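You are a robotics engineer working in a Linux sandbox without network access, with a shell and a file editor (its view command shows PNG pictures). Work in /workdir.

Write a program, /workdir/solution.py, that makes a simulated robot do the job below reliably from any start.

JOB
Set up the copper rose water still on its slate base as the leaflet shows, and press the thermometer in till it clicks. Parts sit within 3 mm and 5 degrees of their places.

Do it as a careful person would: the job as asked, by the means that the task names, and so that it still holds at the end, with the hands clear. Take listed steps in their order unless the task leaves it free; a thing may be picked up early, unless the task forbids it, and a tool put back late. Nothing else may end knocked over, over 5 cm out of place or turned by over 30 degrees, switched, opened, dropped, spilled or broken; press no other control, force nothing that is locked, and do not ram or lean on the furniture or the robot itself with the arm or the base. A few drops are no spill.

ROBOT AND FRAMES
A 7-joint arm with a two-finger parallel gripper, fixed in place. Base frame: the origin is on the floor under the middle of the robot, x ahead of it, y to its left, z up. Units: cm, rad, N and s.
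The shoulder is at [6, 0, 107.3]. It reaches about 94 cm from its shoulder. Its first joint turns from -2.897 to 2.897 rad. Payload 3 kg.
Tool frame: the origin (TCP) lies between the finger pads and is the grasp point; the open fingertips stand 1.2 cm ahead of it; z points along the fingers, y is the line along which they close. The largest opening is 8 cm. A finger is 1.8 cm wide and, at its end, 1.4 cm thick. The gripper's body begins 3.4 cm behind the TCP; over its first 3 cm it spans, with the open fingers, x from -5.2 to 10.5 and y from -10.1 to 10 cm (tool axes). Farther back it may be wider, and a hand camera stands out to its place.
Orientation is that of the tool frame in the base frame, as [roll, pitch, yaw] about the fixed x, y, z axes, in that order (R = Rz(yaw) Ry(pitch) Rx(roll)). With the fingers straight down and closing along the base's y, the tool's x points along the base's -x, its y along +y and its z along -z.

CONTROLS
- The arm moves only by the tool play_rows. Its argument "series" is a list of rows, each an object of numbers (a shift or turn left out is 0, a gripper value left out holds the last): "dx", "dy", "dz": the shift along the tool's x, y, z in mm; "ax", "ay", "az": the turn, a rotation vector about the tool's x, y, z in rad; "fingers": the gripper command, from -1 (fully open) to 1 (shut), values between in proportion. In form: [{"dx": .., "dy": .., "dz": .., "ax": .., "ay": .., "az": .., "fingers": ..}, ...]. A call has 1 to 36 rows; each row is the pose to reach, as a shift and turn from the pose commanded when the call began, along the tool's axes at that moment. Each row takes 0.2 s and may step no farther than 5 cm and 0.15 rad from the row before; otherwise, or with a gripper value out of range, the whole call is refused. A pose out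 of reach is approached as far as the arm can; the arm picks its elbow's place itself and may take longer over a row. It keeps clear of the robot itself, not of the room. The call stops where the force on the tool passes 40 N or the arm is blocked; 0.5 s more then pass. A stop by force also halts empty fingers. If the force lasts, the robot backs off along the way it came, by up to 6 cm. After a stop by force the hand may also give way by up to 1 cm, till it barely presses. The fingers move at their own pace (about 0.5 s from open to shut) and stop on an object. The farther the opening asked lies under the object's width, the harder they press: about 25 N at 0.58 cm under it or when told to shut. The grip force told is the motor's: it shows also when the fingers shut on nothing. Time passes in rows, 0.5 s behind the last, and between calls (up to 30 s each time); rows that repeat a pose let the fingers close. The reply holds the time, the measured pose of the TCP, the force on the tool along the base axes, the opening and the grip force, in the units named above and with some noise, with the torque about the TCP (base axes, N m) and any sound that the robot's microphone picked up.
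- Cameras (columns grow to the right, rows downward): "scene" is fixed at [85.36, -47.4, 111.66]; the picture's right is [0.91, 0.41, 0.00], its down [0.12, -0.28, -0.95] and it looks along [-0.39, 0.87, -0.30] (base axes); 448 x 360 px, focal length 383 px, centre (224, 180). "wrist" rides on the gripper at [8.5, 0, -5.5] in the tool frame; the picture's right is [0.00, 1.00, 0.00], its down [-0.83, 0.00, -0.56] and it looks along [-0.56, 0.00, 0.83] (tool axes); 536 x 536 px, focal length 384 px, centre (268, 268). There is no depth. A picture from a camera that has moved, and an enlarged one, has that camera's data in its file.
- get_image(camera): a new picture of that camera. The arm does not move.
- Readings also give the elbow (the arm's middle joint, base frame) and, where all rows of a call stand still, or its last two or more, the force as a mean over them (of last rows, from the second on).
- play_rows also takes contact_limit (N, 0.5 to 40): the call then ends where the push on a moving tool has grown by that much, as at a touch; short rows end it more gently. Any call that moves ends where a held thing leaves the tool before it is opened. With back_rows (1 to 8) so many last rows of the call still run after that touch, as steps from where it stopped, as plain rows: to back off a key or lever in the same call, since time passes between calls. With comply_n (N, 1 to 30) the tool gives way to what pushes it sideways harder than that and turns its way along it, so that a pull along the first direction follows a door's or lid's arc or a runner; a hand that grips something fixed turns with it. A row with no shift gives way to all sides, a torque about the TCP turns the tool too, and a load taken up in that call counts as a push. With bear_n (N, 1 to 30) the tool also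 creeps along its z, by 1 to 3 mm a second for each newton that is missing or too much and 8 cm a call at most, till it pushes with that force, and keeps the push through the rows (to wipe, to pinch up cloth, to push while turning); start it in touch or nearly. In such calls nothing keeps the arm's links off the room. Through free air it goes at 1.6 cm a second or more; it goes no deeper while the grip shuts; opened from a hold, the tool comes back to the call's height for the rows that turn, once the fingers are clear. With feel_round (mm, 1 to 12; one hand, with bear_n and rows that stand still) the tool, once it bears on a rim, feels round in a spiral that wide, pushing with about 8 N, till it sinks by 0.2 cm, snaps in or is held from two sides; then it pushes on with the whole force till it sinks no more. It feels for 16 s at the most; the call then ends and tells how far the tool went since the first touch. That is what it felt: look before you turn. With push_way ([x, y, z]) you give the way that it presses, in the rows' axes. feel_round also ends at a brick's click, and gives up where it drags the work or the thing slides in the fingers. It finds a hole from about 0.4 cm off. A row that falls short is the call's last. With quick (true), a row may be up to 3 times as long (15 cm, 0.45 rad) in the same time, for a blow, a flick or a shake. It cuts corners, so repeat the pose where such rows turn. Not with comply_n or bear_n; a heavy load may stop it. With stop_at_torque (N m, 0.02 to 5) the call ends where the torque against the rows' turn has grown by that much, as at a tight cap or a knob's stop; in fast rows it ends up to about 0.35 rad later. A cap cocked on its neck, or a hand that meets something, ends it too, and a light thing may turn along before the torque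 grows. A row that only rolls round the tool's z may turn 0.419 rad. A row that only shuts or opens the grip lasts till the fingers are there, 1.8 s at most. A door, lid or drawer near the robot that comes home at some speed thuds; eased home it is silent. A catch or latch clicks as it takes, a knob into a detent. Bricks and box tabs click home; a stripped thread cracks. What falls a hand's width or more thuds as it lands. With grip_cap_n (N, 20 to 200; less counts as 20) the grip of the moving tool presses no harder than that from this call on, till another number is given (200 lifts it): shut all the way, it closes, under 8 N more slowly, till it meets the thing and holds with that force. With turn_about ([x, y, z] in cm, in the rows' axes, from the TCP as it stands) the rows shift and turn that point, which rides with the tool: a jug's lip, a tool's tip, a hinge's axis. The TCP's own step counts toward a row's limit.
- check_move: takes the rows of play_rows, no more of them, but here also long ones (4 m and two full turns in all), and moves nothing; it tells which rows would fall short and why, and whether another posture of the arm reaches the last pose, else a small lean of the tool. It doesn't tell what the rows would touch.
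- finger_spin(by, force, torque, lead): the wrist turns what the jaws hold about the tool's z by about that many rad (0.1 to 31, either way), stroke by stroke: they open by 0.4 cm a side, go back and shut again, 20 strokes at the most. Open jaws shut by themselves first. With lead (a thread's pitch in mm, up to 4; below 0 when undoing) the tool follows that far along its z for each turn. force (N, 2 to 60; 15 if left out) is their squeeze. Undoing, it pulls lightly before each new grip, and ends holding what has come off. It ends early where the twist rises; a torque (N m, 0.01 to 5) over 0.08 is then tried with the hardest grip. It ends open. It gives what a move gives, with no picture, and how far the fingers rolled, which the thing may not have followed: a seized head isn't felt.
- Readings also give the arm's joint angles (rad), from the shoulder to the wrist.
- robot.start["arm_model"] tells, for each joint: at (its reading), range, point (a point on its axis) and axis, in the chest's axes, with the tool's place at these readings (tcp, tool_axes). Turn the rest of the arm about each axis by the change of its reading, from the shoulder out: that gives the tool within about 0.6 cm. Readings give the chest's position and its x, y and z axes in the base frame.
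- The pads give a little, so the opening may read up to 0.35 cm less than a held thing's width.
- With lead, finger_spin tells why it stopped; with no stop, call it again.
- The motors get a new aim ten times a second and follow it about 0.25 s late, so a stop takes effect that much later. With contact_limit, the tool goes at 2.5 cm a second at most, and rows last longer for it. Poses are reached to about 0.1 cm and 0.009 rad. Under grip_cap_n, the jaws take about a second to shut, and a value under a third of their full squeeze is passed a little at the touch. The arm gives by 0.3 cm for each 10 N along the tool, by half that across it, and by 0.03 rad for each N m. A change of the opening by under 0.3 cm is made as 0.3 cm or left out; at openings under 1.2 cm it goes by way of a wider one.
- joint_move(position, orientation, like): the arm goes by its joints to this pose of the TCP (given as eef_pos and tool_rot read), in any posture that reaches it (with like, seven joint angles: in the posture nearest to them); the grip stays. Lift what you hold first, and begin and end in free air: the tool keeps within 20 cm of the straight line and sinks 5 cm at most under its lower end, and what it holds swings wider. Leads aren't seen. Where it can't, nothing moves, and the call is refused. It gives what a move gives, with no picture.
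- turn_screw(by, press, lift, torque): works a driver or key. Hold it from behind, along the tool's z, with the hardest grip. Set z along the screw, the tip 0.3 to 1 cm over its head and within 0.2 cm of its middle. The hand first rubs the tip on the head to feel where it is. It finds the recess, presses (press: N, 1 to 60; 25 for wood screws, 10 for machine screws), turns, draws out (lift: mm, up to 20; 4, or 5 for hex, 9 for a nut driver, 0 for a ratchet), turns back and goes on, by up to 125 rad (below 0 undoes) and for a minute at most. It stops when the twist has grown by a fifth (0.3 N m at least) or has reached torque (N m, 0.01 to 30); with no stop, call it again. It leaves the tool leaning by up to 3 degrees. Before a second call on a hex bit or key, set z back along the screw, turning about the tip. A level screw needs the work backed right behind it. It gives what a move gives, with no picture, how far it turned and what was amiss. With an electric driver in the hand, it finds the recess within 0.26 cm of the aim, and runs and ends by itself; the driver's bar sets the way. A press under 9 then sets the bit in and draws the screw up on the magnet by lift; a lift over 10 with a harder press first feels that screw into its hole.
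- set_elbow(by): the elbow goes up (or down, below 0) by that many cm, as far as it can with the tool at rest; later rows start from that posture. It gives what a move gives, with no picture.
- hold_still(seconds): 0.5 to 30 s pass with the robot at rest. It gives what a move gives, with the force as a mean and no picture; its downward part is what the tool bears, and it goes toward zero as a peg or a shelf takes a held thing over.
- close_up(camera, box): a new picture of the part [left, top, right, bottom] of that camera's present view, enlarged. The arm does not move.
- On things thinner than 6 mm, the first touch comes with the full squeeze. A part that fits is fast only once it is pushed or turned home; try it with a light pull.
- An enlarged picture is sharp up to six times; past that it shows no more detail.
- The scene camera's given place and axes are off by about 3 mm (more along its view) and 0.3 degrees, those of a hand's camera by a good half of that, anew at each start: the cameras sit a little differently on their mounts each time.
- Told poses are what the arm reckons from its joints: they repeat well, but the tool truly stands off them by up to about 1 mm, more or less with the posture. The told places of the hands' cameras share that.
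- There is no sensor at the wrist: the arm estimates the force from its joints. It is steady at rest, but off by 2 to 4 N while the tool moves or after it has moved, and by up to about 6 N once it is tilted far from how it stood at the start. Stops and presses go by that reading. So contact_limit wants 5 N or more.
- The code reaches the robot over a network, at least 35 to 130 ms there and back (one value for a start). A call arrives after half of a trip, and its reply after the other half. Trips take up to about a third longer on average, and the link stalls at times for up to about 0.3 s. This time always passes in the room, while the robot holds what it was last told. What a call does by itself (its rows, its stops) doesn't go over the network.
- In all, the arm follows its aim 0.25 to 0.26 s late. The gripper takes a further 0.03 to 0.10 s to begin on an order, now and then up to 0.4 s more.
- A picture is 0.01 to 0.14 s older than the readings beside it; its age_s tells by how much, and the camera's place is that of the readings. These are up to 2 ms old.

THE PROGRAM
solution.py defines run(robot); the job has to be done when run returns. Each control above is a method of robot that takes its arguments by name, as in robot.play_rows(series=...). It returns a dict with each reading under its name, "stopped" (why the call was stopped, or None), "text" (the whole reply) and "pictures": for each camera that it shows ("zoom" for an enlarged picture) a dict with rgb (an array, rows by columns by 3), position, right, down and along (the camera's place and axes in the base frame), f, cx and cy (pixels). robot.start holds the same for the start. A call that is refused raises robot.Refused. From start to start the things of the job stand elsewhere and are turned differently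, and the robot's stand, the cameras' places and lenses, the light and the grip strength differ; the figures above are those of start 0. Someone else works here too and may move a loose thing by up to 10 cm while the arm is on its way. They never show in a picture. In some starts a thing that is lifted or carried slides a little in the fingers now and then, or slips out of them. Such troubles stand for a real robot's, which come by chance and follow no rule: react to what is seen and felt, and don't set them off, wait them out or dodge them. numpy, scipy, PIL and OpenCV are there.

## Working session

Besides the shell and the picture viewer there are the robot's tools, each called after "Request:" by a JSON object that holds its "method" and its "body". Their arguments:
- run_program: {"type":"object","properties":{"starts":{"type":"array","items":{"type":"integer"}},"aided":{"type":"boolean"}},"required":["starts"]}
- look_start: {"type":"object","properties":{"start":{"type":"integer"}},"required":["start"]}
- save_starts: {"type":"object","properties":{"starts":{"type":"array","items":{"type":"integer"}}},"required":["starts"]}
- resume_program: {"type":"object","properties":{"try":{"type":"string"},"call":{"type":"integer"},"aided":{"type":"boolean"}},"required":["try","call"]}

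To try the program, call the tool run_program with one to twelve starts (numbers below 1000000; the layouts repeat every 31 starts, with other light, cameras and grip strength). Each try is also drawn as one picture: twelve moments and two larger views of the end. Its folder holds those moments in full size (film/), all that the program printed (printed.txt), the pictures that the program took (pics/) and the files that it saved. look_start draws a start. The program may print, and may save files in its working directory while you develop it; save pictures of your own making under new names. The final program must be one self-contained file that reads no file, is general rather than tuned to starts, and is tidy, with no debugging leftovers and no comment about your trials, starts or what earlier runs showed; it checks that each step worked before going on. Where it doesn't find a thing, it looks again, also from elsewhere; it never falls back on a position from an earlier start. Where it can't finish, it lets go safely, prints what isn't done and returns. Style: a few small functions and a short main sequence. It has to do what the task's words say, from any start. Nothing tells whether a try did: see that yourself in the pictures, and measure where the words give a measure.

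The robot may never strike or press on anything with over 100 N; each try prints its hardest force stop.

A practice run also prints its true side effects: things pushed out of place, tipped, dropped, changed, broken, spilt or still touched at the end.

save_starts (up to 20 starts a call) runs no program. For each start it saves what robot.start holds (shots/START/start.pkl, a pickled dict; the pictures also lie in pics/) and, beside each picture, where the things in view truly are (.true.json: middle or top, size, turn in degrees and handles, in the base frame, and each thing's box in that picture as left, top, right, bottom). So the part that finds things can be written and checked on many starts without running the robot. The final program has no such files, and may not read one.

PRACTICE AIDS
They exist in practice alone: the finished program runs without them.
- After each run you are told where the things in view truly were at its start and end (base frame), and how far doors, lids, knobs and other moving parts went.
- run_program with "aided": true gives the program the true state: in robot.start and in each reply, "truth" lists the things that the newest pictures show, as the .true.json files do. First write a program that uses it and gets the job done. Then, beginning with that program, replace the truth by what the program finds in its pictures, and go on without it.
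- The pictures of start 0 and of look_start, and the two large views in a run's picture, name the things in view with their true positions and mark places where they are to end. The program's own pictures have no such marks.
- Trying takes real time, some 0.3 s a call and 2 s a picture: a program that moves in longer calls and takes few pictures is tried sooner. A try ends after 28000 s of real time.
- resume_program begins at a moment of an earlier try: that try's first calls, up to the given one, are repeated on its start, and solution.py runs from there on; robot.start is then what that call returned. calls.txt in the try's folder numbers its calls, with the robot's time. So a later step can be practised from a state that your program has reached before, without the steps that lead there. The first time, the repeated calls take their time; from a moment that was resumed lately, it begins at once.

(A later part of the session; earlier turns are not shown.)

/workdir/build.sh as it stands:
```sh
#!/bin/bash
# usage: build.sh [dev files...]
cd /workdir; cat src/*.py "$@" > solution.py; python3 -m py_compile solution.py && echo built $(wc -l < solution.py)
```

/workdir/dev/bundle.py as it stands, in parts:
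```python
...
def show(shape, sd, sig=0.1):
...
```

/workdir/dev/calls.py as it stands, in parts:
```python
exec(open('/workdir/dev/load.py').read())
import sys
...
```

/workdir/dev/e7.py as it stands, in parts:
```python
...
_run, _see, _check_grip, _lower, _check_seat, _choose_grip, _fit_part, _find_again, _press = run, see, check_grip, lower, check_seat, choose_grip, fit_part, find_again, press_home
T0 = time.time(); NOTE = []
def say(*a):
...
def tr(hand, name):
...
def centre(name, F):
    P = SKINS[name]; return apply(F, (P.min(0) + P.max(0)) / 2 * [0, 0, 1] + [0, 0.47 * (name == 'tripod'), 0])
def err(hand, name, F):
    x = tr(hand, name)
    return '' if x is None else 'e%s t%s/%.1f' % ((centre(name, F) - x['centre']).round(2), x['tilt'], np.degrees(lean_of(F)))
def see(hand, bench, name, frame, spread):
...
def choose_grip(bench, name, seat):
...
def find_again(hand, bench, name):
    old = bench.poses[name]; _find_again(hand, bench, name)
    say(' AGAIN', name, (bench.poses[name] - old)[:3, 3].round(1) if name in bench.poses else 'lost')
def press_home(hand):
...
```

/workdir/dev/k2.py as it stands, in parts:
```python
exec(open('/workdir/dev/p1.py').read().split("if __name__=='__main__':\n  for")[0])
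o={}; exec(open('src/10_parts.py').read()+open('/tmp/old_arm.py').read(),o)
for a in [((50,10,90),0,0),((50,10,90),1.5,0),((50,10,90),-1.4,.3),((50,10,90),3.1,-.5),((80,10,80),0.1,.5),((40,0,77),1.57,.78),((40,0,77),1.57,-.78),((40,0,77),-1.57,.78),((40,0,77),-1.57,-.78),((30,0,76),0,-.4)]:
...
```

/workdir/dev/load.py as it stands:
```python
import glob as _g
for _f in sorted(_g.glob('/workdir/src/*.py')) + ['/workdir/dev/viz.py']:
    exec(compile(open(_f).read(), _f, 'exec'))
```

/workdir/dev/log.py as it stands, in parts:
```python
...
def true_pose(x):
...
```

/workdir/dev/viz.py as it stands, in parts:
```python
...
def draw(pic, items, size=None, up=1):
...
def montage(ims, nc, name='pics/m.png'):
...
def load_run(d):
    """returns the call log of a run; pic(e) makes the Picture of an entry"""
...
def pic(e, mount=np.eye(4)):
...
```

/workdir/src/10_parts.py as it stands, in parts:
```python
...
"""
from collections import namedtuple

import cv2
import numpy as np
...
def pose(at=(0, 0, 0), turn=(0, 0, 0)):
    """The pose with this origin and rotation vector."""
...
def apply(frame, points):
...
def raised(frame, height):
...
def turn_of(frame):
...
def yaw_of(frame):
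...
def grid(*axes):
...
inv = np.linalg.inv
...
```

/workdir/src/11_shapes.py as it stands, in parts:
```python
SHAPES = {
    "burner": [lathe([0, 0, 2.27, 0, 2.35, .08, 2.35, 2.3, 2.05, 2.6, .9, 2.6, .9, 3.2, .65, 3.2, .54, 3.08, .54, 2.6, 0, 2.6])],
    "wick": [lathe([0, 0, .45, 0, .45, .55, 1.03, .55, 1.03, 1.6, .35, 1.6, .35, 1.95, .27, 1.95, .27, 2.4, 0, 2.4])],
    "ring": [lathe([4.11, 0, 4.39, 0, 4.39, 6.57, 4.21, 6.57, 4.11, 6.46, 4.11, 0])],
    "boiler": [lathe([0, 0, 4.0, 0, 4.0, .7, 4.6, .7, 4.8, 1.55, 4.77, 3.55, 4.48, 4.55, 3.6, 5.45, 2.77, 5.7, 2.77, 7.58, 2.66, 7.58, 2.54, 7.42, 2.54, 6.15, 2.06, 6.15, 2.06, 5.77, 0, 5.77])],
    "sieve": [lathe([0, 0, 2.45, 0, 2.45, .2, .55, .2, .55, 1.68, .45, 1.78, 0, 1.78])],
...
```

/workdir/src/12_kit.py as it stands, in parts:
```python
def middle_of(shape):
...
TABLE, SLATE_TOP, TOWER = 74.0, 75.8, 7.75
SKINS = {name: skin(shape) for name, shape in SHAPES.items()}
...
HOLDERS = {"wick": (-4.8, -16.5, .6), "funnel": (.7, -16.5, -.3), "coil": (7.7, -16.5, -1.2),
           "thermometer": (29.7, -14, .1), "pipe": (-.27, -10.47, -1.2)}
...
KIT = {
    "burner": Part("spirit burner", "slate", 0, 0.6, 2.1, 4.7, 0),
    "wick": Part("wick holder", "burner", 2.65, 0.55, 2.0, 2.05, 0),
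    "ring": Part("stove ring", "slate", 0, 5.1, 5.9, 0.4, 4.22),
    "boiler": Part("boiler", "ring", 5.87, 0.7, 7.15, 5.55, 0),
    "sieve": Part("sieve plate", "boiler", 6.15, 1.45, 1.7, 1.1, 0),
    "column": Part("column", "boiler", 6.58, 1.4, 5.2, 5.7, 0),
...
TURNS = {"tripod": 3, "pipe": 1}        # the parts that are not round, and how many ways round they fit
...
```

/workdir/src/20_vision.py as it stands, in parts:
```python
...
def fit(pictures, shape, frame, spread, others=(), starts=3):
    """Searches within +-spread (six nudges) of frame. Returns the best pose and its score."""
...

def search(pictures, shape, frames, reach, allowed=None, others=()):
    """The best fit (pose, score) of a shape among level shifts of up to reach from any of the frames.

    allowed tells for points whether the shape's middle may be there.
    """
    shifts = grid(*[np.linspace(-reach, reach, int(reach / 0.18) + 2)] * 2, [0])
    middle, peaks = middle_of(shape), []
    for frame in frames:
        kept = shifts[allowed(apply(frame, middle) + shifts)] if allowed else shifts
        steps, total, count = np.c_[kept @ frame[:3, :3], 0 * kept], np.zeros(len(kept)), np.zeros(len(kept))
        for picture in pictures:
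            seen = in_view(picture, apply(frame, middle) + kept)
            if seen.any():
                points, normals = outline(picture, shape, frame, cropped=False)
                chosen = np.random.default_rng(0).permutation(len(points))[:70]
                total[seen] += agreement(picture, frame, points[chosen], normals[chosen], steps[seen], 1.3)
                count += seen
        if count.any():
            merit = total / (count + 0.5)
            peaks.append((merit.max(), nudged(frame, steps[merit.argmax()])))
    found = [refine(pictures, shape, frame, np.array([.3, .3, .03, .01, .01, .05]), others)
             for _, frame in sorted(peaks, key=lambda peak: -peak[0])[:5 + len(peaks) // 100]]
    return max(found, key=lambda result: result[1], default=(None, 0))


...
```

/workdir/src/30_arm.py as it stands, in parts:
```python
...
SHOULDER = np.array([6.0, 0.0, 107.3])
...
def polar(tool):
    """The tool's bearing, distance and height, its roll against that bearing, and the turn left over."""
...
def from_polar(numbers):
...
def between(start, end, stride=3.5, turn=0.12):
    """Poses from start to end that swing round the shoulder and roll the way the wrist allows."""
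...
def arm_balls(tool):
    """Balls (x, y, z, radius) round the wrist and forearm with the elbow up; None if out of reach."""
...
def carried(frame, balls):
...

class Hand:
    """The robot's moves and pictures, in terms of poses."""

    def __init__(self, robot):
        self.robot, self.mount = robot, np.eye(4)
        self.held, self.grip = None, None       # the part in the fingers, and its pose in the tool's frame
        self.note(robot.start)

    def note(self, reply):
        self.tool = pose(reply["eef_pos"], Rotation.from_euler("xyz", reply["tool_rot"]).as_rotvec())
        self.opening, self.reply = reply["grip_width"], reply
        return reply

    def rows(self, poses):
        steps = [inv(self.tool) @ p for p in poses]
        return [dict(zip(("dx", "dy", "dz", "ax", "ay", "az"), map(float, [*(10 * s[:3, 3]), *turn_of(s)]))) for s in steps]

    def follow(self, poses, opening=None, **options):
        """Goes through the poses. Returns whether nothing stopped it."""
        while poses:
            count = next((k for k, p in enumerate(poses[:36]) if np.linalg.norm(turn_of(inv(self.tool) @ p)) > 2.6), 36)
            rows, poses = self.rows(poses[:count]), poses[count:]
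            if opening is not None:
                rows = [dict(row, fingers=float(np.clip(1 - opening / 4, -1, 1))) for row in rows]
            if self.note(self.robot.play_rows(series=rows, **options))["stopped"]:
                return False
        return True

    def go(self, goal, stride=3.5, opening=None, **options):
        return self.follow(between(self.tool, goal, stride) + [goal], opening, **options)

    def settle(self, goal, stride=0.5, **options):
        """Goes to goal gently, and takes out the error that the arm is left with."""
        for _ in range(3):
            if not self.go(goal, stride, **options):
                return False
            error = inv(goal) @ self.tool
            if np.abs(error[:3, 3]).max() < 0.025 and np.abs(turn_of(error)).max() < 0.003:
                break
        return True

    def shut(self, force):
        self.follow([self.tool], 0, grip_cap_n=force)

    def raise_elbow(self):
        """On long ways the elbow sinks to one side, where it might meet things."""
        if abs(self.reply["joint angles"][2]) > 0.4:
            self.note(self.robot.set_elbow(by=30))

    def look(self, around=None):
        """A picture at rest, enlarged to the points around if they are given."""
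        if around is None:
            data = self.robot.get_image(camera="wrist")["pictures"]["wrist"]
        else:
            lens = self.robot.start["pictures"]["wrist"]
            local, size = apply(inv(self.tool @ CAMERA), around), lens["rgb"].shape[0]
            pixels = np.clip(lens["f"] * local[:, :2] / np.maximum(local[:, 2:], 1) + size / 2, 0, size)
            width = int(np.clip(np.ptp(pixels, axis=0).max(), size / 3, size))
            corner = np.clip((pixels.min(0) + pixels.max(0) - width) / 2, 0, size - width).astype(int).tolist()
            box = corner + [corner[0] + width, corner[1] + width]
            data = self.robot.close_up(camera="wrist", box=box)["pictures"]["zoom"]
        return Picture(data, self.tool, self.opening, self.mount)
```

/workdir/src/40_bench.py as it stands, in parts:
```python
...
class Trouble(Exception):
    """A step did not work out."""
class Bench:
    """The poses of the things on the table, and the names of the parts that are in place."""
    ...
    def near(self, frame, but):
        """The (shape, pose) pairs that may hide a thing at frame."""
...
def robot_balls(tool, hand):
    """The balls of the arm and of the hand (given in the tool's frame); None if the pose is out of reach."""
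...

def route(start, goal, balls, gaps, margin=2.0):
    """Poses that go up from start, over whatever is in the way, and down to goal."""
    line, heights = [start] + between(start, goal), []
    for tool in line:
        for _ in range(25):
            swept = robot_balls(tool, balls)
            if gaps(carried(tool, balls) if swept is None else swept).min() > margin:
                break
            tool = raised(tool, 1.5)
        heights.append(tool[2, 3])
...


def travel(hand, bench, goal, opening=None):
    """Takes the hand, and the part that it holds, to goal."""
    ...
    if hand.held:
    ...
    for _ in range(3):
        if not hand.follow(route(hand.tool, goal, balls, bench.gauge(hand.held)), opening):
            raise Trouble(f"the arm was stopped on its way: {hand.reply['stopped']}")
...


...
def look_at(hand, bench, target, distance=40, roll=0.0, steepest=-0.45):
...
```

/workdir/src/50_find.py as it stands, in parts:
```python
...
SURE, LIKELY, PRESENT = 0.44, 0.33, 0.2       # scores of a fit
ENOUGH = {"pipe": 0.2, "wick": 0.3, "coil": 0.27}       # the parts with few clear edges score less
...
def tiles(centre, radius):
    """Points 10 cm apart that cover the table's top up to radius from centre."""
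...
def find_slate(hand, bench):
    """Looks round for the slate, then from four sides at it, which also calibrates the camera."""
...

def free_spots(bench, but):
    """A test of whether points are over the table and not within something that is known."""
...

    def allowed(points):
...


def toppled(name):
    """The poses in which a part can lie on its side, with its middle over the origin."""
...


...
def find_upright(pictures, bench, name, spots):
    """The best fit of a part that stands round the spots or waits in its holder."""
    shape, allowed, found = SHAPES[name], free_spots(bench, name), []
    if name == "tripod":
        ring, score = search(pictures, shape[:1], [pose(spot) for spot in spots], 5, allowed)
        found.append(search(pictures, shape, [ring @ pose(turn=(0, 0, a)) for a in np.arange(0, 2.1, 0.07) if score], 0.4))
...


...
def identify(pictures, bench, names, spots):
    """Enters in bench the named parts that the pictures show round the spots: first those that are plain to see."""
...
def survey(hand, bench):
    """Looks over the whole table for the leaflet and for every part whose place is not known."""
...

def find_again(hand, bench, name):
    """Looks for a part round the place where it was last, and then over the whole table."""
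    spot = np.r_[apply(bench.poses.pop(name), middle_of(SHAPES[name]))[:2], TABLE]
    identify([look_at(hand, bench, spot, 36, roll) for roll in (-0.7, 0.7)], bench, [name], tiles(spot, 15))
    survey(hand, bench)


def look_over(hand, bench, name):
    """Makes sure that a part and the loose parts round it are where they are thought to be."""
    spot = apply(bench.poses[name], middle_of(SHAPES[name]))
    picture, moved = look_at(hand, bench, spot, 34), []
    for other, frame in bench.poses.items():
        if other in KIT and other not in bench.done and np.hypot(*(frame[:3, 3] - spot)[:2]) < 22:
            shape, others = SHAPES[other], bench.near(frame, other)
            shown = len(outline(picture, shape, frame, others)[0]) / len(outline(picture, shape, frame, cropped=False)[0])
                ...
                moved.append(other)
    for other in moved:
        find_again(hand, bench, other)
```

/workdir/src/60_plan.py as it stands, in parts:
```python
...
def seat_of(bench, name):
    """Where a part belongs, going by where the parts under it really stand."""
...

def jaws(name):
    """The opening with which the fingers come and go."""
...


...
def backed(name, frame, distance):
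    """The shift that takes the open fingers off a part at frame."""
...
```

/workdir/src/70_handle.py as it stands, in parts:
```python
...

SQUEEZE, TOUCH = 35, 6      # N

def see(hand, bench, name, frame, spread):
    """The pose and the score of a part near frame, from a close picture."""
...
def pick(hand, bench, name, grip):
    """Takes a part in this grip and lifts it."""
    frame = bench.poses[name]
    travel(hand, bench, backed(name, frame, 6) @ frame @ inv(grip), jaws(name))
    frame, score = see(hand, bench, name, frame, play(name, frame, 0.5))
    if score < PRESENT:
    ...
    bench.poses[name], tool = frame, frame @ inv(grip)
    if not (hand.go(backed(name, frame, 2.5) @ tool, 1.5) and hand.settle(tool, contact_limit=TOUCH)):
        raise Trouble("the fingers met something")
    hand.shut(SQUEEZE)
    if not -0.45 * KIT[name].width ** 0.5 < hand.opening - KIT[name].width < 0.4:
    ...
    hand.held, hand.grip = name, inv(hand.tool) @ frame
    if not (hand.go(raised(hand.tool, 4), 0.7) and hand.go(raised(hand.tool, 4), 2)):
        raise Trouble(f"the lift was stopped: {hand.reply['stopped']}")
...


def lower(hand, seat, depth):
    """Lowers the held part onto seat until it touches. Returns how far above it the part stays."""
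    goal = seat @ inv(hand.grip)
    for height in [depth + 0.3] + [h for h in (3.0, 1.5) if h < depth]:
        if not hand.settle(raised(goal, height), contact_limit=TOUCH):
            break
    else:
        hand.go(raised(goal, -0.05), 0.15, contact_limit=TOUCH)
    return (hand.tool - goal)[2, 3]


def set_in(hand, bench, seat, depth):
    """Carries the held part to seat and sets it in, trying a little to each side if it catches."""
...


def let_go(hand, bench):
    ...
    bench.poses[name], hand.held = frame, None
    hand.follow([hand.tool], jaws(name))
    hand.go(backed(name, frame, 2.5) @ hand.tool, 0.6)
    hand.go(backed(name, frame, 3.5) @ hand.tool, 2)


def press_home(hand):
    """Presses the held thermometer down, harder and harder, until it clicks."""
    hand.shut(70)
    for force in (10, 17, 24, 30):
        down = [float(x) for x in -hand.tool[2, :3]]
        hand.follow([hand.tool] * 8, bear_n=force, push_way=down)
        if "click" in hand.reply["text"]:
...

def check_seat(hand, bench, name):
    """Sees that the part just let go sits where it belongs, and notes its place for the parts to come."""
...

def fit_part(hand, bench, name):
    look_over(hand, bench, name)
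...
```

```bash
cd /workdir && python3 - <<'E'
p='src/30_arm.py'; s=open(p).read()
a=s.index("class Hand:"); b=s.index("    def look(self")
s=s[:a]+'''class Hand:
    """The robot's moves and pictures, in terms of poses."""

    def __init__(self, robot):
        self.robot, self.mount = robot, np.eye(4)
        self.held, self.grip = None, None       # the part in the fingers, and its pose in the tool's frame
        self.note(robot.start)

    def note(self, reply, sent=None):
        """Takes in the readings. Rows count from the arm's aim, which lies near the pose sent if that was reached."""
        self.tool = self.aim = pose(reply["eef_pos"], Rotation.from_euler("xyz", reply["tool_rot"]).as_rotvec())
        self.opening, self.reply = reply["grip_width"], reply
        if sent is not None and not reply["stopped"] and "out of reach" not in reply["text"]:
            lag = inv(self.tool) @ sent
            if np.abs(lag[:3, 3]).max() < 0.2 and np.abs(turn_of(lag)).max() < 0.02:
                self.aim = self.tool @ pose(0.7 * lag[:3, 3], 0.7 * turn_of(lag))

    def follow(self, poses, opening=None, **options):
        """Goes through the poses. Returns whether nothing stopped it."""
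        while poses:
            steps = list(takewhile(lambda step: np.linalg.norm(turn_of(step)) < 2.6, inv(self.aim) @ np.array(poses[:36])))
            rows = [dict(zip(("dx", "dy", "dz", "ax", "ay", "az"), map(float, [*(10 * s[:3, 3]), *turn_of(s)]))) for s in steps]
            if opening is not None:
                rows = [dict(row, fingers=float(np.clip(1 - opening / 4, -1, 1))) for row in rows]
            self.note(self.robot.play_rows(series=rows, **options), poses[len(rows) - 1])
            if self.reply["stopped"] or "out of reach" in self.reply["text"]:
                return not self.reply["stopped"]
            poses = poses[len(rows):]
        return True

    def go(self, goal, stride=3.5, **options):
        return self.follow(between(self.aim, goal, stride) + [goal], **options)

    def set_jaws(self, opening, **options):
        self.follow([self.aim], opening, **options)

    def raise_elbow(self):
        """On long ways the elbow sinks to one side, where it might meet things."""
        if abs(self.reply["joint angles"][2]) > 0.4:
            self.note(self.robot.set_elbow(by=30))

'''+s[b:]
open(p,'w').write(s)
p='src/10_parts.py'; s=open(p).read()
s=s.replace("from collections import namedtuple\n","from collections import namedtuple\nfrom itertools import takewhile\n")
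open(p,'w').write(s)

p='src/40_bench.py'; s=open(p).read()
a=s.index("def route("); b=s.index("def travel")
s=s[:a]+'''def within_reach(tool):
    """The pose, drawn in toward the shoulder as far as the arm needs."""
    numbers = polar(tool)
    while numbers[1] > 60 and arm_balls(from_polar(numbers)) is None:
        numbers[1] -= 0.5
    return from_polar(numbers)


def route(start, goal, balls, gaps, margin=2.0):
    """Poses that go up from start, over whatever is in the way, and down to goal."""
    line, heights = [start] + between(start, goal), []
    for tool in line:
        for _ in range(25):
            swept = robot_balls(within_reach(tool), balls)
            if gaps(carried(tool, balls) if swept is None else swept).min() > margin:
                break
            tool = raised(tool, 1.5)
        heights.append(tool[2, 3])
    heights = maximum_filter1d(heights, 3, mode="nearest")
    heights = np.minimum(np.maximum.accumulate(heights), np.maximum.accumulate(heights[::-1])[::-1])
    corners = [raised(tool, height - tool[2, 3]) for tool, height in zip(line, heights)]
    corners = [start, *(within_reach(tool) for a, b in zip([start] + corners, corners + [goal]) for tool in between(a, b, 4.0, 0.14))]
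    return [tool for a, b in zip(corners, corners[1:] + [goal]) for tool in between(a, b, 4.2, 0.145)]


'''+s[b:]
s=s.replace("route(hand.tool, goal,","route(hand.aim, goal,")
open(p,'w').write(s)

p='src/50_find.py'; s=open(p).read()
a=s.index("def free_spots("); b=s.index("def toppled")
s=s[:a]+'''def free_room(bench, but):
    """A function that tells how far points are, seen from above, from the table's edge and the known things."""
    taken = cKDTree(np.vstack([apply(place, SKINS[name][::3])[:, :2] for name, place in bench.poses.items() if name != but]))

    def room(points, most=1.0):
        x, y, _ = apply(inv(bench.poses["slate"]), points).T
        return np.min([65 - np.abs(x), y + 25.5, 38 - y, taken.query(points[:, :2], distance_upper_bound=most)[0].clip(0, most)], 0)
    return room


'''+s[b:]
s=s.replace("free_spots(","free_room(").replace("shape, allowed, found","shape, room, found").replace(", 5, allowed)",", 5, room)")
a=s.index("def find_again("); b=s.index("def look_over")
s=s[:a]+'''def find_again(hand, bench, name):
    """Looks for a part round the place where it was last, and then over the whole table."""
    last = bench.poses[name]
    spot = apply(last, middle_of(SHAPES[name]))
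    pictures = [look_at(hand, bench, spot, 34, roll) for roll in (-0.7, 0.7)]
    del bench.poses[name]
    frame, score = fit(pictures, SHAPES[name], last, [.8, .8, .8, .15, .15, .1 * (name in TURNS)], bench.near(last, name))
    if score > ENOUGH.get(name, SURE):
        bench.poses[name] = frame
    identify(pictures, bench, [name], tiles(spot, 15))
    survey(hand, bench)


'''+s[b:]
open(p,'w').write(s)
p='src/20_vision.py'; s=open(p).read()
s=s.replace("reach, allowed=None, others=())","reach, room=None, others=())").replace("allowed tells for points whether the shape's middle may be there.","room tells for points how far they are from where the shape's middle can't be.").replace("shifts[allowed(apply(frame, middle) + shifts)] if allowed else shifts","shifts[room(apply(frame, middle) + shifts) > 0.8] if room else shifts")
open(p,'w').write(s)
p='src/60_plan.py'; s=open(p).read()
s=s.replace('''def jaws(''','''def spare_seat(bench, name):
    """Where a part can wait for a new grip: in its holder, or on a clear spot within easy reach."""
    if name in HOLDERS:
        return bench.poses["slate"] @ pose(HOLDERS[name])
    spots = apply(bench.poses["slate"], grid(np.arange(-50, 51, 2), np.arange(-20, 21, 2), [TABLE - SLATE_TOP]))
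    stretch = np.abs(np.linalg.norm((spots - SHOULDER)[:, :2], axis=1) - 54)
    return pose(spots[np.argmax(free_room(bench, name)(spots, 12) - 0.5 * np.maximum(stretch - 12, 0))])


def jaws(''')
open(p,'w').write(s)

p='src/70_handle.py'; s=open(p).read()
s=s.replace("hand.settle(tool, contact_limit=TOUCH)","hand.go(tool, 0.5, contact_limit=TOUCH)").replace("hand.shut(SQUEEZE)","hand.set_jaws(0, grip_cap_n=SQUEEZE)").replace("hand.shut(70)","hand.set_jaws(0, grip_cap_n=70)")
s=s.replace("hand.go(raised(hand.tool, 4), 0.7) and hand.go(raised(hand.tool, 4), 2)","hand.go(raised(tool, 4), 0.7) and hand.go(raised(tool, 8), 2)")
a=s.index("def lower("); b=s.index("def set_in")
s=s[:a]+'''def lower(hand, seat, depth):
    """Lowers the held part onto seat until it touches. Returns how far above it the part stays."""
    goal = seat @ inv(hand.grip)
    heights = [h for h in (depth + 0.3, 1.6) if h <= depth + 0.3]
    if all(hand.go(raised(goal, h), 0.5 if h > depth else 0.3, contact_limit=TOUCH) for h in heights):
        hand.go(raised(goal, -0.05), 0.15, contact_limit=TOUCH)
    if hand.opening < 0.1:
        raise Trouble("it slipped out of the fingers")
    return (hand.tool - goal)[2, 3]


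'''+s[b:]
s=s.replace('''    hand.follow([hand.tool], jaws(name))
    hand.go(backed(name, frame, 2.5) @ hand.tool, 0.6)
    hand.go(backed(name, frame, 3.5) @ hand.tool, 2)''','''    hand.set_jaws(max(jaws(name), hand.opening + 0.6))
    hand.follow([backed(name, frame, distance) @ hand.aim for distance in (0.4, 1, 1.7, 2.5, 4, 6, 6)])''')
s=s.replace("hand.follow([hand.tool] * 8, bear_n","hand.follow([hand.aim] * 8, bear_n")
a=s.index("def fit_part(")
s=s[:a]+'''def recover(hand, bench):
    """Frees the hand after trouble. A part that is still held is put down; a lost one has fallen."""
    if hand.held and hand.opening < 0.1:
        frame = hand.tool @ hand.grip
        bench.poses[hand.held], hand.held = raised(frame, TABLE - frame[2, 3]), None
    if not hand.held:
        hand.set_jaws(hand.opening + 1)
        hand.go(within_reach(raised(hand.tool, 6)), 1)
        return
    try:
        hand.go(within_reach(raised(hand.tool, 3)), 1)
        set_in(hand, bench, spare_seat(bench, hand.held), 2.5)
    except Trouble:
        hand.go(raised(hand.tool, -30), contact_limit=TOUCH)
    let_go(hand, bench)


def fetch(hand, bench, name):
    """Takes up a part so that it can go to its seat, by way of a second grip if one won't do."""
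    look_over(hand, bench, name)
    grip = choose_grip(bench, name, seat_of(bench, name))[1]
    if grip is None:
        spare = spare_seat(bench, name)
        pick(hand, bench, name, choose_grip(bench, name, spare)[1])
        set_in(hand, bench, spare, 2.5)
        let_go(hand, bench)
        grip = choose_grip(bench, name, seat_of(bench, name))[1]
    pick(hand, bench, name, grip)


def fit_part(hand, bench, name, tries=6):
    """Puts one part in its place. After trouble it finds the part anew and starts over."""
    for left in reversed(range(tries)):
        try:
            fetch(hand, bench, name)
            set_in(hand, bench, seat_of(bench, name), KIT[name].depth)
            if name == "thermometer":
                press_home(hand)
            let_go(hand, bench)
            return check_seat(hand, bench, name)
        except Trouble as trouble:
            print(f"{KIT[name].title}: {trouble}")
            recover(hand, bench)
            if not left or name not in bench.poses:
                raise
            find_again(hand, bench, name)


def run(robot):
    hand, bench = Hand(robot), Bench()
    try:
        find_slate(hand, bench)
        survey(hand, bench)
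        for name in KIT:
            fit_part(hand, bench, name)
    except Trouble as trouble:
        print(f"Stopped, as {trouble}. Not fitted:", ", ".join(KIT[name].title for name in KIT if name not in bench.done))
    hand.go(within_reach(raised(hand.tool, 8)), opening=8)
'''
s=s.replace('''    """Takes a part in this grip and lifts it."""
''','''    """Takes a part in this grip and lifts it."""
    if grip is None:
        raise Trouble("there is no way to grip it")
''')
open(p,'w').write(s)
p='src/50_find.py'; s=open(p).read()
s=s.replace('''    spot = apply(bench.poses[name], middle_of(SHAPES[name]))
    picture, moved''','''    if name not in bench.poses:
        raise Trouble("it is nowhere to be seen")
    spot = apply(bench.poses[name], middle_of(SHAPES[name]))
    picture, moved''')
s=s.replace('''    for other in moved:
        find_again(hand, bench, other)
''','''    for other in moved:
        find_again(hand, bench, other)
    if name not in bench.poses:
        raise Trouble("it is nowhere to be seen")
''')
open(p,'w').write(s)
p='dev/e7.py'; s=open(p).read()
a=s.index("def fit_part("); b=s.index("def find_again")
s=s[:a]+'''_recover = recover
def fit_part(hand, bench, name):
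    say(name, '#%d' % len(hand.robot.log), 't%.0f/%.0f' % (hand.reply['clock'], time.time() - T0), 'q3 %.1f' % hand.reply['joint angles'][2])
    _fit_part(hand, bench, name)
def recover(hand, bench):
    import sys; say(' TROUBLE#%d' % len(hand.robot.log), sys.exc_info()[1]); _recover(hand, bench)
'''+s[b:]
s=s.replace("(bench.poses[name] - old)[:3, 3].round(1) if name in bench.poses else 'lost')","((bench.poses[name] - old)[:3, 3].round(1), err(hand, name, bench.poses[name])) if name in bench.poses else 'lost', '#%d' % len(hand.robot.log))")
s=s.replace("[0, 0.47 * (name == 'tripod'), 0])","0)").replace("    return '' if x is None else","    if x and name == 'tripod' and x['tilt'] < 5: x = dict(x, centre=true_pose(x)[:3, 3] + [0, 0, 6.15])\n    return '' if x is None else")
open(p,'w').write(s)
E
./build.sh dev/log.py dev/e7.py
```

```text
built 1107
```

Request:
{"method": "run_program", "body": {"starts": [9,13,4], "aided": true}}

```text
start 9: the program ran to its end; ended at 343 s after 180 calls; force stops 0; side effects: none; picture: runs/013_start9/film.png
truly, at the start (base frame, cm): spirit burner middle [51.9, -7.3, 75.6], turned 145.0 degrees; wick holder middle [41.6, -22.5, 77.7], turned -135.0 degrees; stove ring middle [85.9, -35.4, 77.3], turned 119.0 degrees; copper boiler middle [73.4, -29.4, 77.8], turned 131.0 degrees; sieve plate middle [54.4, -16.5, 74.9], turned -52.0 degrees; copper column middle [65.4, -15.4, 77.1], turned -29.0 degrees; petal basket middle [67.9, 0.5, 76.8], turned 160.0 degrees; copper helmet middle [82.8, -4.6, 77.1], turned -128.0 degrees; rose water bottle middle [32.5, -37.5, 77.4], turned 112.0 degrees; steel funnel middle [33.3, -22.3, 76.0], turned 81.0 degrees; tripod middle [41.8, -62.3, 80.2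], turned 174.0 degrees; cooler pot middle [29.9, -54.0, 77.9], turned 1.0 degrees; cooling coil middle [66.9, -42.0, 79.7], turned 22.0 degrees; cooler lid middle [12.0, -60.7, 75.1], turned 85.0 degrees; swan neck pipe middle [42.6, -29.9, 78.5], turned -135.0 degrees; dial thermometer middle [26.0, -33.1, 75.3], turned 99.0 degrees
truly, at the end (base frame, cm): stove ring middle [55.4, -32.0, 79.1], turned -17.0 degrees; copper boiler middle [55.5, -32.0, 85.4], turned 115.0 degrees; sieve plate middle [55.5, -32.0, 88.3], turned 53.0 degrees; copper column middle [65.4, -15.4, 77.1], turned -29.0 degrees; petal basket middle [67.9, 0.5, 76.8], turned 160.0 degrees; copper helmet middle [82.8, -4.6, 77.1], turned -128.0 degrees; rose water bottle middle [32.5, -37.5, 77.4], turned 112.0 degrees; steel funnel middle [33.3, -22.3, 76.0], turned 81.0 degrees; tripod middle [41.8, -62.3, 80.2], turned 174.0 degrees; cooler pot middle [29.9, -54.0, 77.9], turned 1.0 degrees; cooling coil middle [66.9, -42.0, 79.7], turned 22.0 degrees; cooler lid middle [12.0, -60.7, 75.1], turned 85.0 degrees; swan neck pipe middle [42.6, -29.9, 78.5], turned -135.0 degrees; dial thermometer middle [26.0, -33.1, 75.3], turned 99.0 degrees
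sieve plate: it does not sit in its place
sieve plate: it is nowhere to be seen
Stopped, as it is nowhere to be seen. Not fitted: sieve plate, column, petal basket, helmet, bottle, funnel, tripod, cooler pot, cooling coil, cooler lid, swan neck pipe, thermometer
calls 180 time 271

start 13: the program ran to its end; ended at 289 s after 163 calls; force stops 0; side effects: none; picture: runs/013_start13/film.png
truly, at the start (base frame, cm): spirit burner middle [12.2, 69.7, 75.6], turned -165.0 degrees; wick holder middle [26.0, 38.1, 77.7], turned -45.0 degrees; stove ring middle [20.7, 59.3, 77.3], turned -33.0 degrees; copper boiler middle [29.3, 69.9, 77.8], turned -159.0 degrees; sieve plate middle [14.0, 49.8, 74.9], turned 38.0 degrees; copper column middle [21.9, 83.0, 77.1], turned 101.0 degrees; petal basket middle [1.2, 76.8, 76.8], turned -3.0 degrees; copper helmet middle [3.1, 63.7, 77.1], turned 6.0 degrees; rose water bottle middle [41.6, 27.6, 77.4], turned 124.0 degrees; steel funnel middle [20.9, 46.1, 76.0], turned 125.0 degrees; tripod middle [67.9, 41.1, 80.2], turned 77.0 degrees; cooler pot middle [56.9, 28.4, 77.9], turned 60.0 degrees; cooling coil middle [57.7, 14.4, 79.7], turned 102.0 degrees; cooler lid middle [74.3, 24.6, 75.1], turned 126.0 degrees; swan neck pipe middle [33.4, 39.1, 78.5], turned -45.0 degrees; dial thermometer middle [45.0, 18.5, 75.3], turned -11.0 degrees
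truly, at the end (base frame, cm): stove ring middle [35.5, 51.8, 79.1], turned -49.0 degrees; copper boiler middle [35.5, 51.9, 85.4], turned -173.0 degrees; sieve plate middle [35.5, 51.9, 88.3], turned 22.0 degrees; copper column middle [21.9, 83.0, 77.1], turned 101.0 degrees; petal basket middle [1.2, 76.8, 76.8], turned -3.0 degrees; copper helmet middle [3.1, 63.7, 77.1], turned 6.0 degrees; rose water bottle middle [41.6, 27.6, 77.4], turned 124.0 degrees; steel funnel middle [20.9, 46.1, 76.0], turned 125.0 degrees; tripod middle [67.9, 41.1, 80.2], turned 77.0 degrees; cooler pot middle [56.9, 28.4, 77.9], turned 60.0 degrees; cooling coil middle [57.7, 14.4, 79.7], turned 102.0 degrees; cooler lid middle [74.3, 24.6, 75.1], turned 126.0 degrees; swan neck pipe middle [33.4, 39.1, 78.5], turned -45.0 degrees; dial thermometer middle [45.0, 18.5, 75.3], turned -11.0 degrees
sieve plate: it does not sit in its place
sieve plate: there is no way to grip it
sieve plate: there is no way to grip it
sieve plate: there is no way to grip it
sieve plate: there is no way to grip it
sieve plate: there is no way to grip it
Stopped, as there is no way to grip it. Not fitted: sieve plate, column, petal basket, helmet, bottle, funnel, tripod, cooler pot, cooling coil, cooler lid, swan neck pipe, thermometer
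calls 163 time 241

start 4: the program ran to its end; ended at 317 s after 167 calls; force stops 0; side effects: none; picture: runs/013_start4/film.png
truly, at the start (base frame, cm): spirit burner middle [0.4, 61.4, 75.6], turned -120.0 degrees; wick holder middle [21.5, 40.3, 77.7], turned 0.0 degrees; stove ring middle [3.2, 49.8, 77.3], turned 105.0 degrees; copper boiler middle [0.7, 80.7, 77.8], turned -56.0 degrees; sieve plate middle [20.8, 33.0, 74.9], turned -142.0 degrees; copper column middle [-20.4, 53.1, 77.1], turned -54.0 degrees; petal basket middle [1.9, 36.1, 76.8], turned -26.0 degrees; copper helmet middle [-9.8, 45.4, 77.1], turned 24.0 degrees; rose water bottle middle [44.7, 34.6, 77.4], turned -67.0 degrees; steel funnel middle [27.0, 40.3, 77.5], turned 0.0 degrees; tripod middle [51.4, 61.8, 80.2], turned 126.0 degrees; cooler pot middle [46.3, 44.0, 77.9], turned -89.0 degrees; cooling coil middle [57.2, 36.0, 79.7], turned -20.0 degrees; cooler lid middle [65.9, 62.5, 75.1], turned 135.0 degrees; swan neck pipe middle [26.0, 46.3, 78.5], turned 0.0 degrees; dial thermometer middle [63.0, 42.9, 75.3], turned -21.0 degrees
truly, at the end (base frame, cm): stove ring middle [18.5, 56.9, 79.1], turned 90.0 degrees; copper boiler middle [18.5, 56.9, 85.4], turned 169.0 degrees; sieve plate middle [18.4, 56.9, 88.3], turned -144.0 degrees; copper column middle [-20.4, 53.1, 77.1], turned -54.0 degrees; petal basket middle [1.9, 36.1, 76.8], turned -26.0 degrees; copper helmet middle [-9.8, 45.4, 77.1], turned 24.0 degrees; rose water bottle middle [44.7, 34.6, 77.4], turned -67.0 degrees; steel funnel middle [27.0, 40.3, 77.5], turned 0.0 degrees; tripod middle [51.4, 61.8, 80.2], turned 126.0 degrees; cooler pot middle [46.3, 44.0,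 77.9], turned -89.0 degrees; cooling coil middle [57.2, 36.0, 79.7], turned -20.0 degrees; cooler lid middle [65.9, 62.5, 75.1], turned 135.0 degrees; swan neck pipe middle [26.0, 46.3, 78.5], turned 0.0 degrees; dial thermometer middle [63.0, 42.9, 75.3], turned -21.0 degrees
sieve plate: it does not sit in its place
sieve plate: there is no way to grip it
sieve plate: there is no way to grip it
sieve plate: there is no way to grip it
sieve plate: there is no way to grip it
sieve plate: there is no way to grip it
Stopped, as there is no way to grip it. Not fitted: sieve plate, column, petal basket, helmet, bottle, funnel, tripod, cooler pot, cooling coil, cooler lid, swan neck pipe, thermometer
calls 167 time 250
```

```bash
cd /workdir && for s in 9 13 4; do cut -c1-160 runs/013_start$s/note.txt | sed -n '/^ring/,$p' | head -24; done
```

```text
ring #68 t147/129 q3 0.0
 cost 3.1 tilt 30
 see#72 0.75 d[ 0.01 -0.02 -0.02] e[ 0.01 -0.05 -0.03] t0/0.1
 grip#78 w0.37 d[0.03 0.02 0.01][ 0.  0. -0.] e[ 0.03 -0.05 -0.05] t0/0.2
 grip#80 w0.37 d[-0.03 -0.01 -0.02][ 0. -0. -0.] e[-0.03 -0.04  0.  ] t0/0.2
 lower#83 h0.01 F[ 1.  1. -1.] 
 see#86 0.60 d[-0.02  0.01  0.  ] e[-0.07 -0.01 -0.01] t0/0.1
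boiler #86 t183/155 q3 -0.2
 cost 0.0 tilt 0
 see#90 0.61 d[-0.04 -0.01  0.03] e[-0.05  0.01  0.02] t0/0.2
 grip#96 w5.64 d[0.02 0.02 0.08][-0.    0.   -0.01] e[-0.08 -0.03 -0.07] t0/0.1
 grip#98 w5.64 d[ 0.01  0.03 -0.03][-0.    0.   -0.01] e[-0.08  0.04 -0.03] t0/0.3
 lower#100 h-0.03 F[ 1. -0. -2.] 
 see#103 0.61 d[ 0.14 -0.07 -0.05] e[-0.03  0.02  0.01] t0/0.4
sieve #103 t208/175 q3 -0.2
 cost 2.8 tilt 10
 see#107 0.69 d[-0.02 -0.   -0.04] e[-0.02 -0.   -0.05] t0/0.3
 grip#113 w0.99 d[ 0.02 -0.02 -0.02][ 0.  0. -0.] e[-0.02  0.01  0.03] t0/0.5
 grip#115 w0.99 d[0.01 0.   0.01][0.   0.   0.01] e[-0.05  0.01  0.01] t0/0.3
 lower#118 h-0.08 F[ 1. -1.  0.] 
 see#121 0.71 d[ 0.02  0.09 -0.41] e[-0.02  0.03  0.  ] t0/0.2
 TROUBLE#121 it does not sit in its place
 AGAIN sieve lost #177
 TROUBLE#177 it is nowhere to be seen
ring #65 t135/132 q3 0.3
 cost 0.0 tilt 0
 see#69 0.70 d[-0.02  0.04 -0.04] e[-0.03  0.05 -0.05] t0/0.0
 grip#75 w0.21 d[-0.07 -0.01 -0.02][0. 0. 0.] e[-0.08  0.01 -0.1 ] t1/0.5
 grip#77 w0.21 d[ 0.02 -0.01  0.02][0. 0. 0.] e[-0.08  0.05 -0.04] t0/0.3
 lower#80 h-0.03 F[ 0.  0. -0.] 
 see#83 0.62 d[-0.04 -0.   -0.03] e[-0.01  0.04 -0.04] t0/0.1
boiler #83 t165/158 q3 0.3
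 cost 0.0 tilt 0
 see#87 0.58 d[0.03 0.01 0.05] e[-0.04  0.    0.01] t0/0.2
 grip#93 w5.67 d[ 0.01  0.04 -0.  ][ 0.  0. -0.] e[ 0.   -0.03 -0.01] t0/0.1
 grip#95 w5.67 d[0.02 0.02 0.01][-0.   -0.    0.01] e[-0.05 -0.07  0.01] t0/0.0
 lower#97 h-0.05 F[ 1.  0. -3.] 
 see#100 0.59 d[ 0.04  0.04 -0.06] e[-0.04 -0.03  0.  ] t0/0.2
sieve #100 t190/178 q3 0.4
 cost 2.6 tilt 0
 see#105 0.62 d[-0.01 -0.04 -0.04] e[-0.03 -0.04 -0.06] t0/0.4
 grip#111 w1.01 d[-0.07  0.07 -0.02][ 0.   -0.   -0.01] e[-0.07 -0.04 -0.1 ] t0/0.6
 grip#113 w1.01 d[-0.   -0.01 -0.02][-0.  0. -0.] e[-0.07 -0.02 -0.07] t0/0.2
 lower#116 h-0.02 F[ 1. -0.  1.] 
 see#119 0.69 d[-0.08 -0.05 -0.39] e[-0.05 -0.09  0.02] t0/0.4
 TROUBLE#119 it does not sit in its place
 AGAIN sieve (array([ 0.3,  0.2, -0.8]), 'e[ 0.09  0.06 -0.78] t0/11.0') #126
 cost inf tilt -1
ring #71 t157/138 q3 0.0
 cost 0.0 tilt 0
 see#75 0.76 d[-0.01 -0.06 -0.03] e[ 0.01 -0.07 -0.03] t0/0.1
 grip#81 w0.34 d[-0.03  0.06 -0.  ][ 0.01  0.   -0.02] e[-0.06 -0.02 -0.01] t1/0.7
 grip#83 w0.34 d[ 0.   -0.01 -0.  ][-0.   -0.   -0.01] e[-0.1  -0.13  0.  ] t0/0.2
 lower#86 h-0.02 F[-1.  1.  1.] 
 see#89 0.66 d[-0.01  0.03 -0.01] e[-0.06 -0.08 -0.02] t0/0.1
boiler #89 t187/160 q3 0.0
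 cost 0.8 tilt 10
 see#93 0.66 d[0.07 0.02 0.05] e[0.03 0.02 0.05] t0/0.3
 grip#99 w5.59 d[-0.    0.06  0.05][-0.  0. -0.] e[ 0.05  0.   -0.03] t1/0.4
 grip#101 w5.59 d[ 0.02 -0.04 -0.01][-0.   -0.    0.01] e[-0.01 -0.1   0.06] t0/0.2
 lower#103 h-0.01 F[1. 1. 1.] 
 see#106 0.63 d[ 0.03  0.01 -0.  ] e[-0.02 -0.11  0.05] t0/0.2
sieve #106 t218/187 q3 0.0
 cost 2.5 tilt 0
 see#110 0.65 d[-0.05 -0.04 -0.01] e[-0.07 -0.08 -0.02] t0/0.2
 grip#116 w1.01 d[-0.01  0.11 -0.02][ 0.01 -0.   -0.03] e[-0.04 -0.12 -0.03] t0/0.5
 grip#118 w1.01 d[-0.02 -0.02  0.01][ 0.  0. -0.] e[-0.05 -0.06 -0.08] t0/0.1
 lower#121 h-0.07 F[1. 1. 1.] 
 see#124 0.73 d[-0.05 -0.02 -0.37] e[-0.   -0.13  0.04] t0/0.2
 TROUBLE#124 it does not sit in its place
 AGAIN sieve (array([-0. ,  0.1, -0.3]), 'e[-0.03 -0.09 -0.24] t0/1.2') #130
 cost inf tilt -1
```

```bash
cd /workdir && cat > dev/show.py <<'E'
exec(open('/workdir/dev/load.py').read())
import sys
# usage: show.py run:n[,n..] ...   draws logged fits (cyan) on those pictures
ims=[]
for a in sys.argv[1:]:
    r,ns=a.split(':'); L=load_run(glob.glob('runs/'+r.replace('_','_start'))[0])
    for n in ns.split(','):
        plain=n.endswith('p'); e=L[int(n.rstrip('p'))-1]; p=pic(e,e.get('mount',np.eye(4))); items=[]
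        if 'fit' in e and not plain:
            name=e['tag'].split()[1]; b=Bench(); b.poses=e.get('poses',{}); items=[(SHAPES[name],e['fit'],(0,255,255),b.near(e['fit'],name))]
        im=draw(p,items,up=600/p.rgb.shape[0]); cv2.putText(im,a.split(':')[0]+' #'+n,(5,20),0,.6,(255,255,0),2); ims.append(im)
montage(ims,min(len(ims),3)); print('ok')
E
grep -n "see#" runs/013_start13/note.txt | tail -4
```

```text
24: see#87 0.58 d[0.03 0.01 0.05] e[-0.04  0.    0.01] t0/0.2
28: see#100 0.59 d[ 0.04  0.04 -0.06] e[-0.04 -0.03  0.  ] t0/0.2
31: see#105 0.62 d[-0.01 -0.04 -0.04] e[-0.03 -0.04 -0.06] t0/0.4
35: see#119 0.69 d[-0.08 -0.05 -0.39] e[-0.05 -0.09  0.02] t0/0.4
```

```bash
cd /workdir && python3 dev/show.py 013_13:87,100,119 013_4:93,106,118
```

```text
ok
```

View /workdir/pics/m.png

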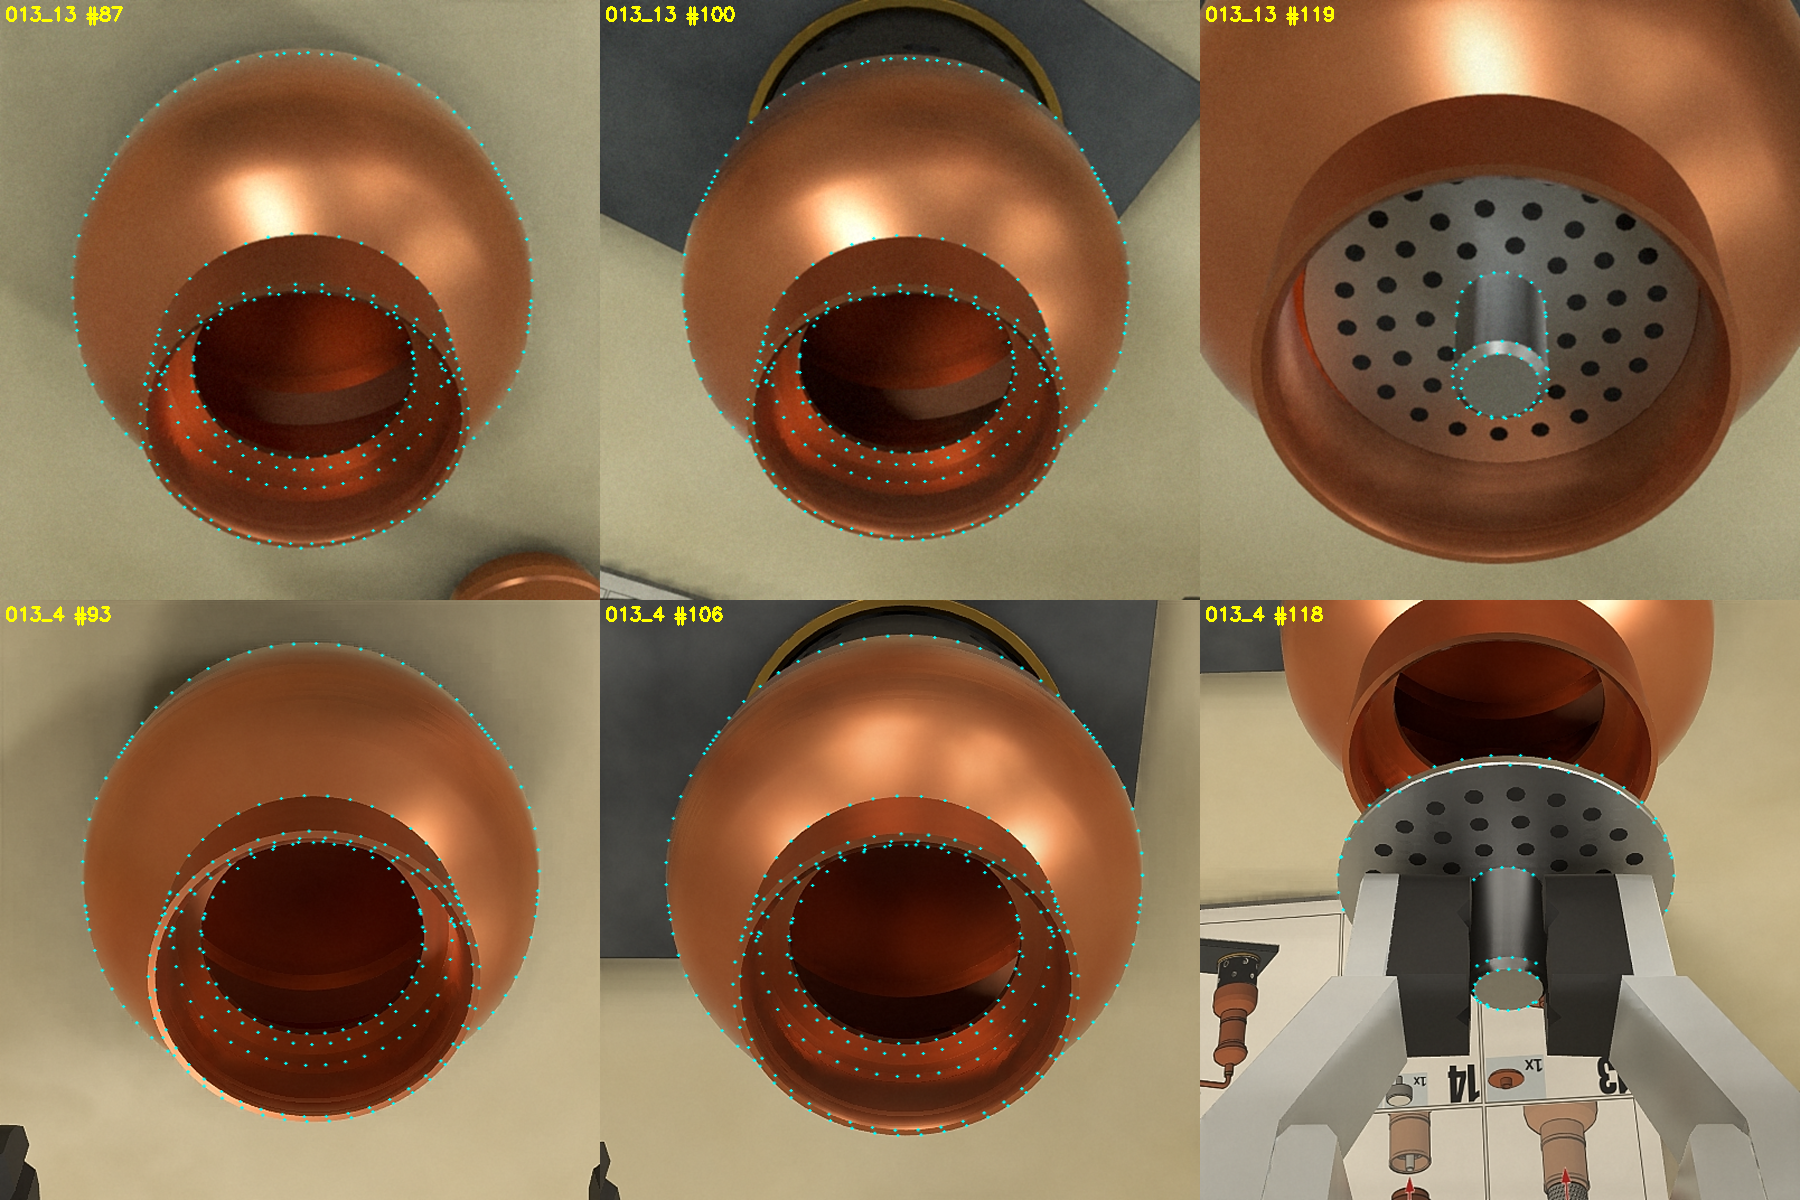

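```bash
cd /workdir && sed -i 's/2.54, 7.42, 2.54, 6.15, 2.06, 6.15, 2.06, 5.77, 0, 5.77/2.54, 7.42, 2.54, 5.77, 2.06, 5.77/' src/11_shapes.py && sed -i 's/"boiler", 6.15, 1.45/"boiler", 5.77, 1.8/' src/12_kit.py && sed -i 's/SQUEEZE, TOUCH = 35, 6/SQUEEZE, TOUCH = 25, 6/; s/hand.opening < 0.1/hand.opening < 0.08/' src/70_handle.py && cat > dev/e9.py <<'E'
def check_seat(hand, bench, name):
    seat, left = seat_of(bench, name), bench.poses[name]
    frame, score = see(hand, bench, name, pose(seat[:3, 3], (0, 0, yaw_of(left))), [.3, .3, .6, .04, .04, .02 * (name in TURNS)])
    x = tr(hand, name); z = x['foot_top_z'][0] if x else frame[2, 3]
    say(' true foot', z, 'seat %.2f fit %.2f' % (seat[2, 3], frame[2, 3]))
    bench.poses[name] = pose((*frame[:2, 3], seat[2, 3] if abs(z - seat[2, 3]) < .1 else z), (0, 0, yaw_of(frame))); bench.done.append(name)
_lower2 = lower
def lower(hand, seat, depth):
    h = _lower2(hand, seat, depth); return min(h, .2) if h < .7 else h
E
./build.sh dev/log.py dev/e7.py dev/e9.py
```

```text
built 1116
```

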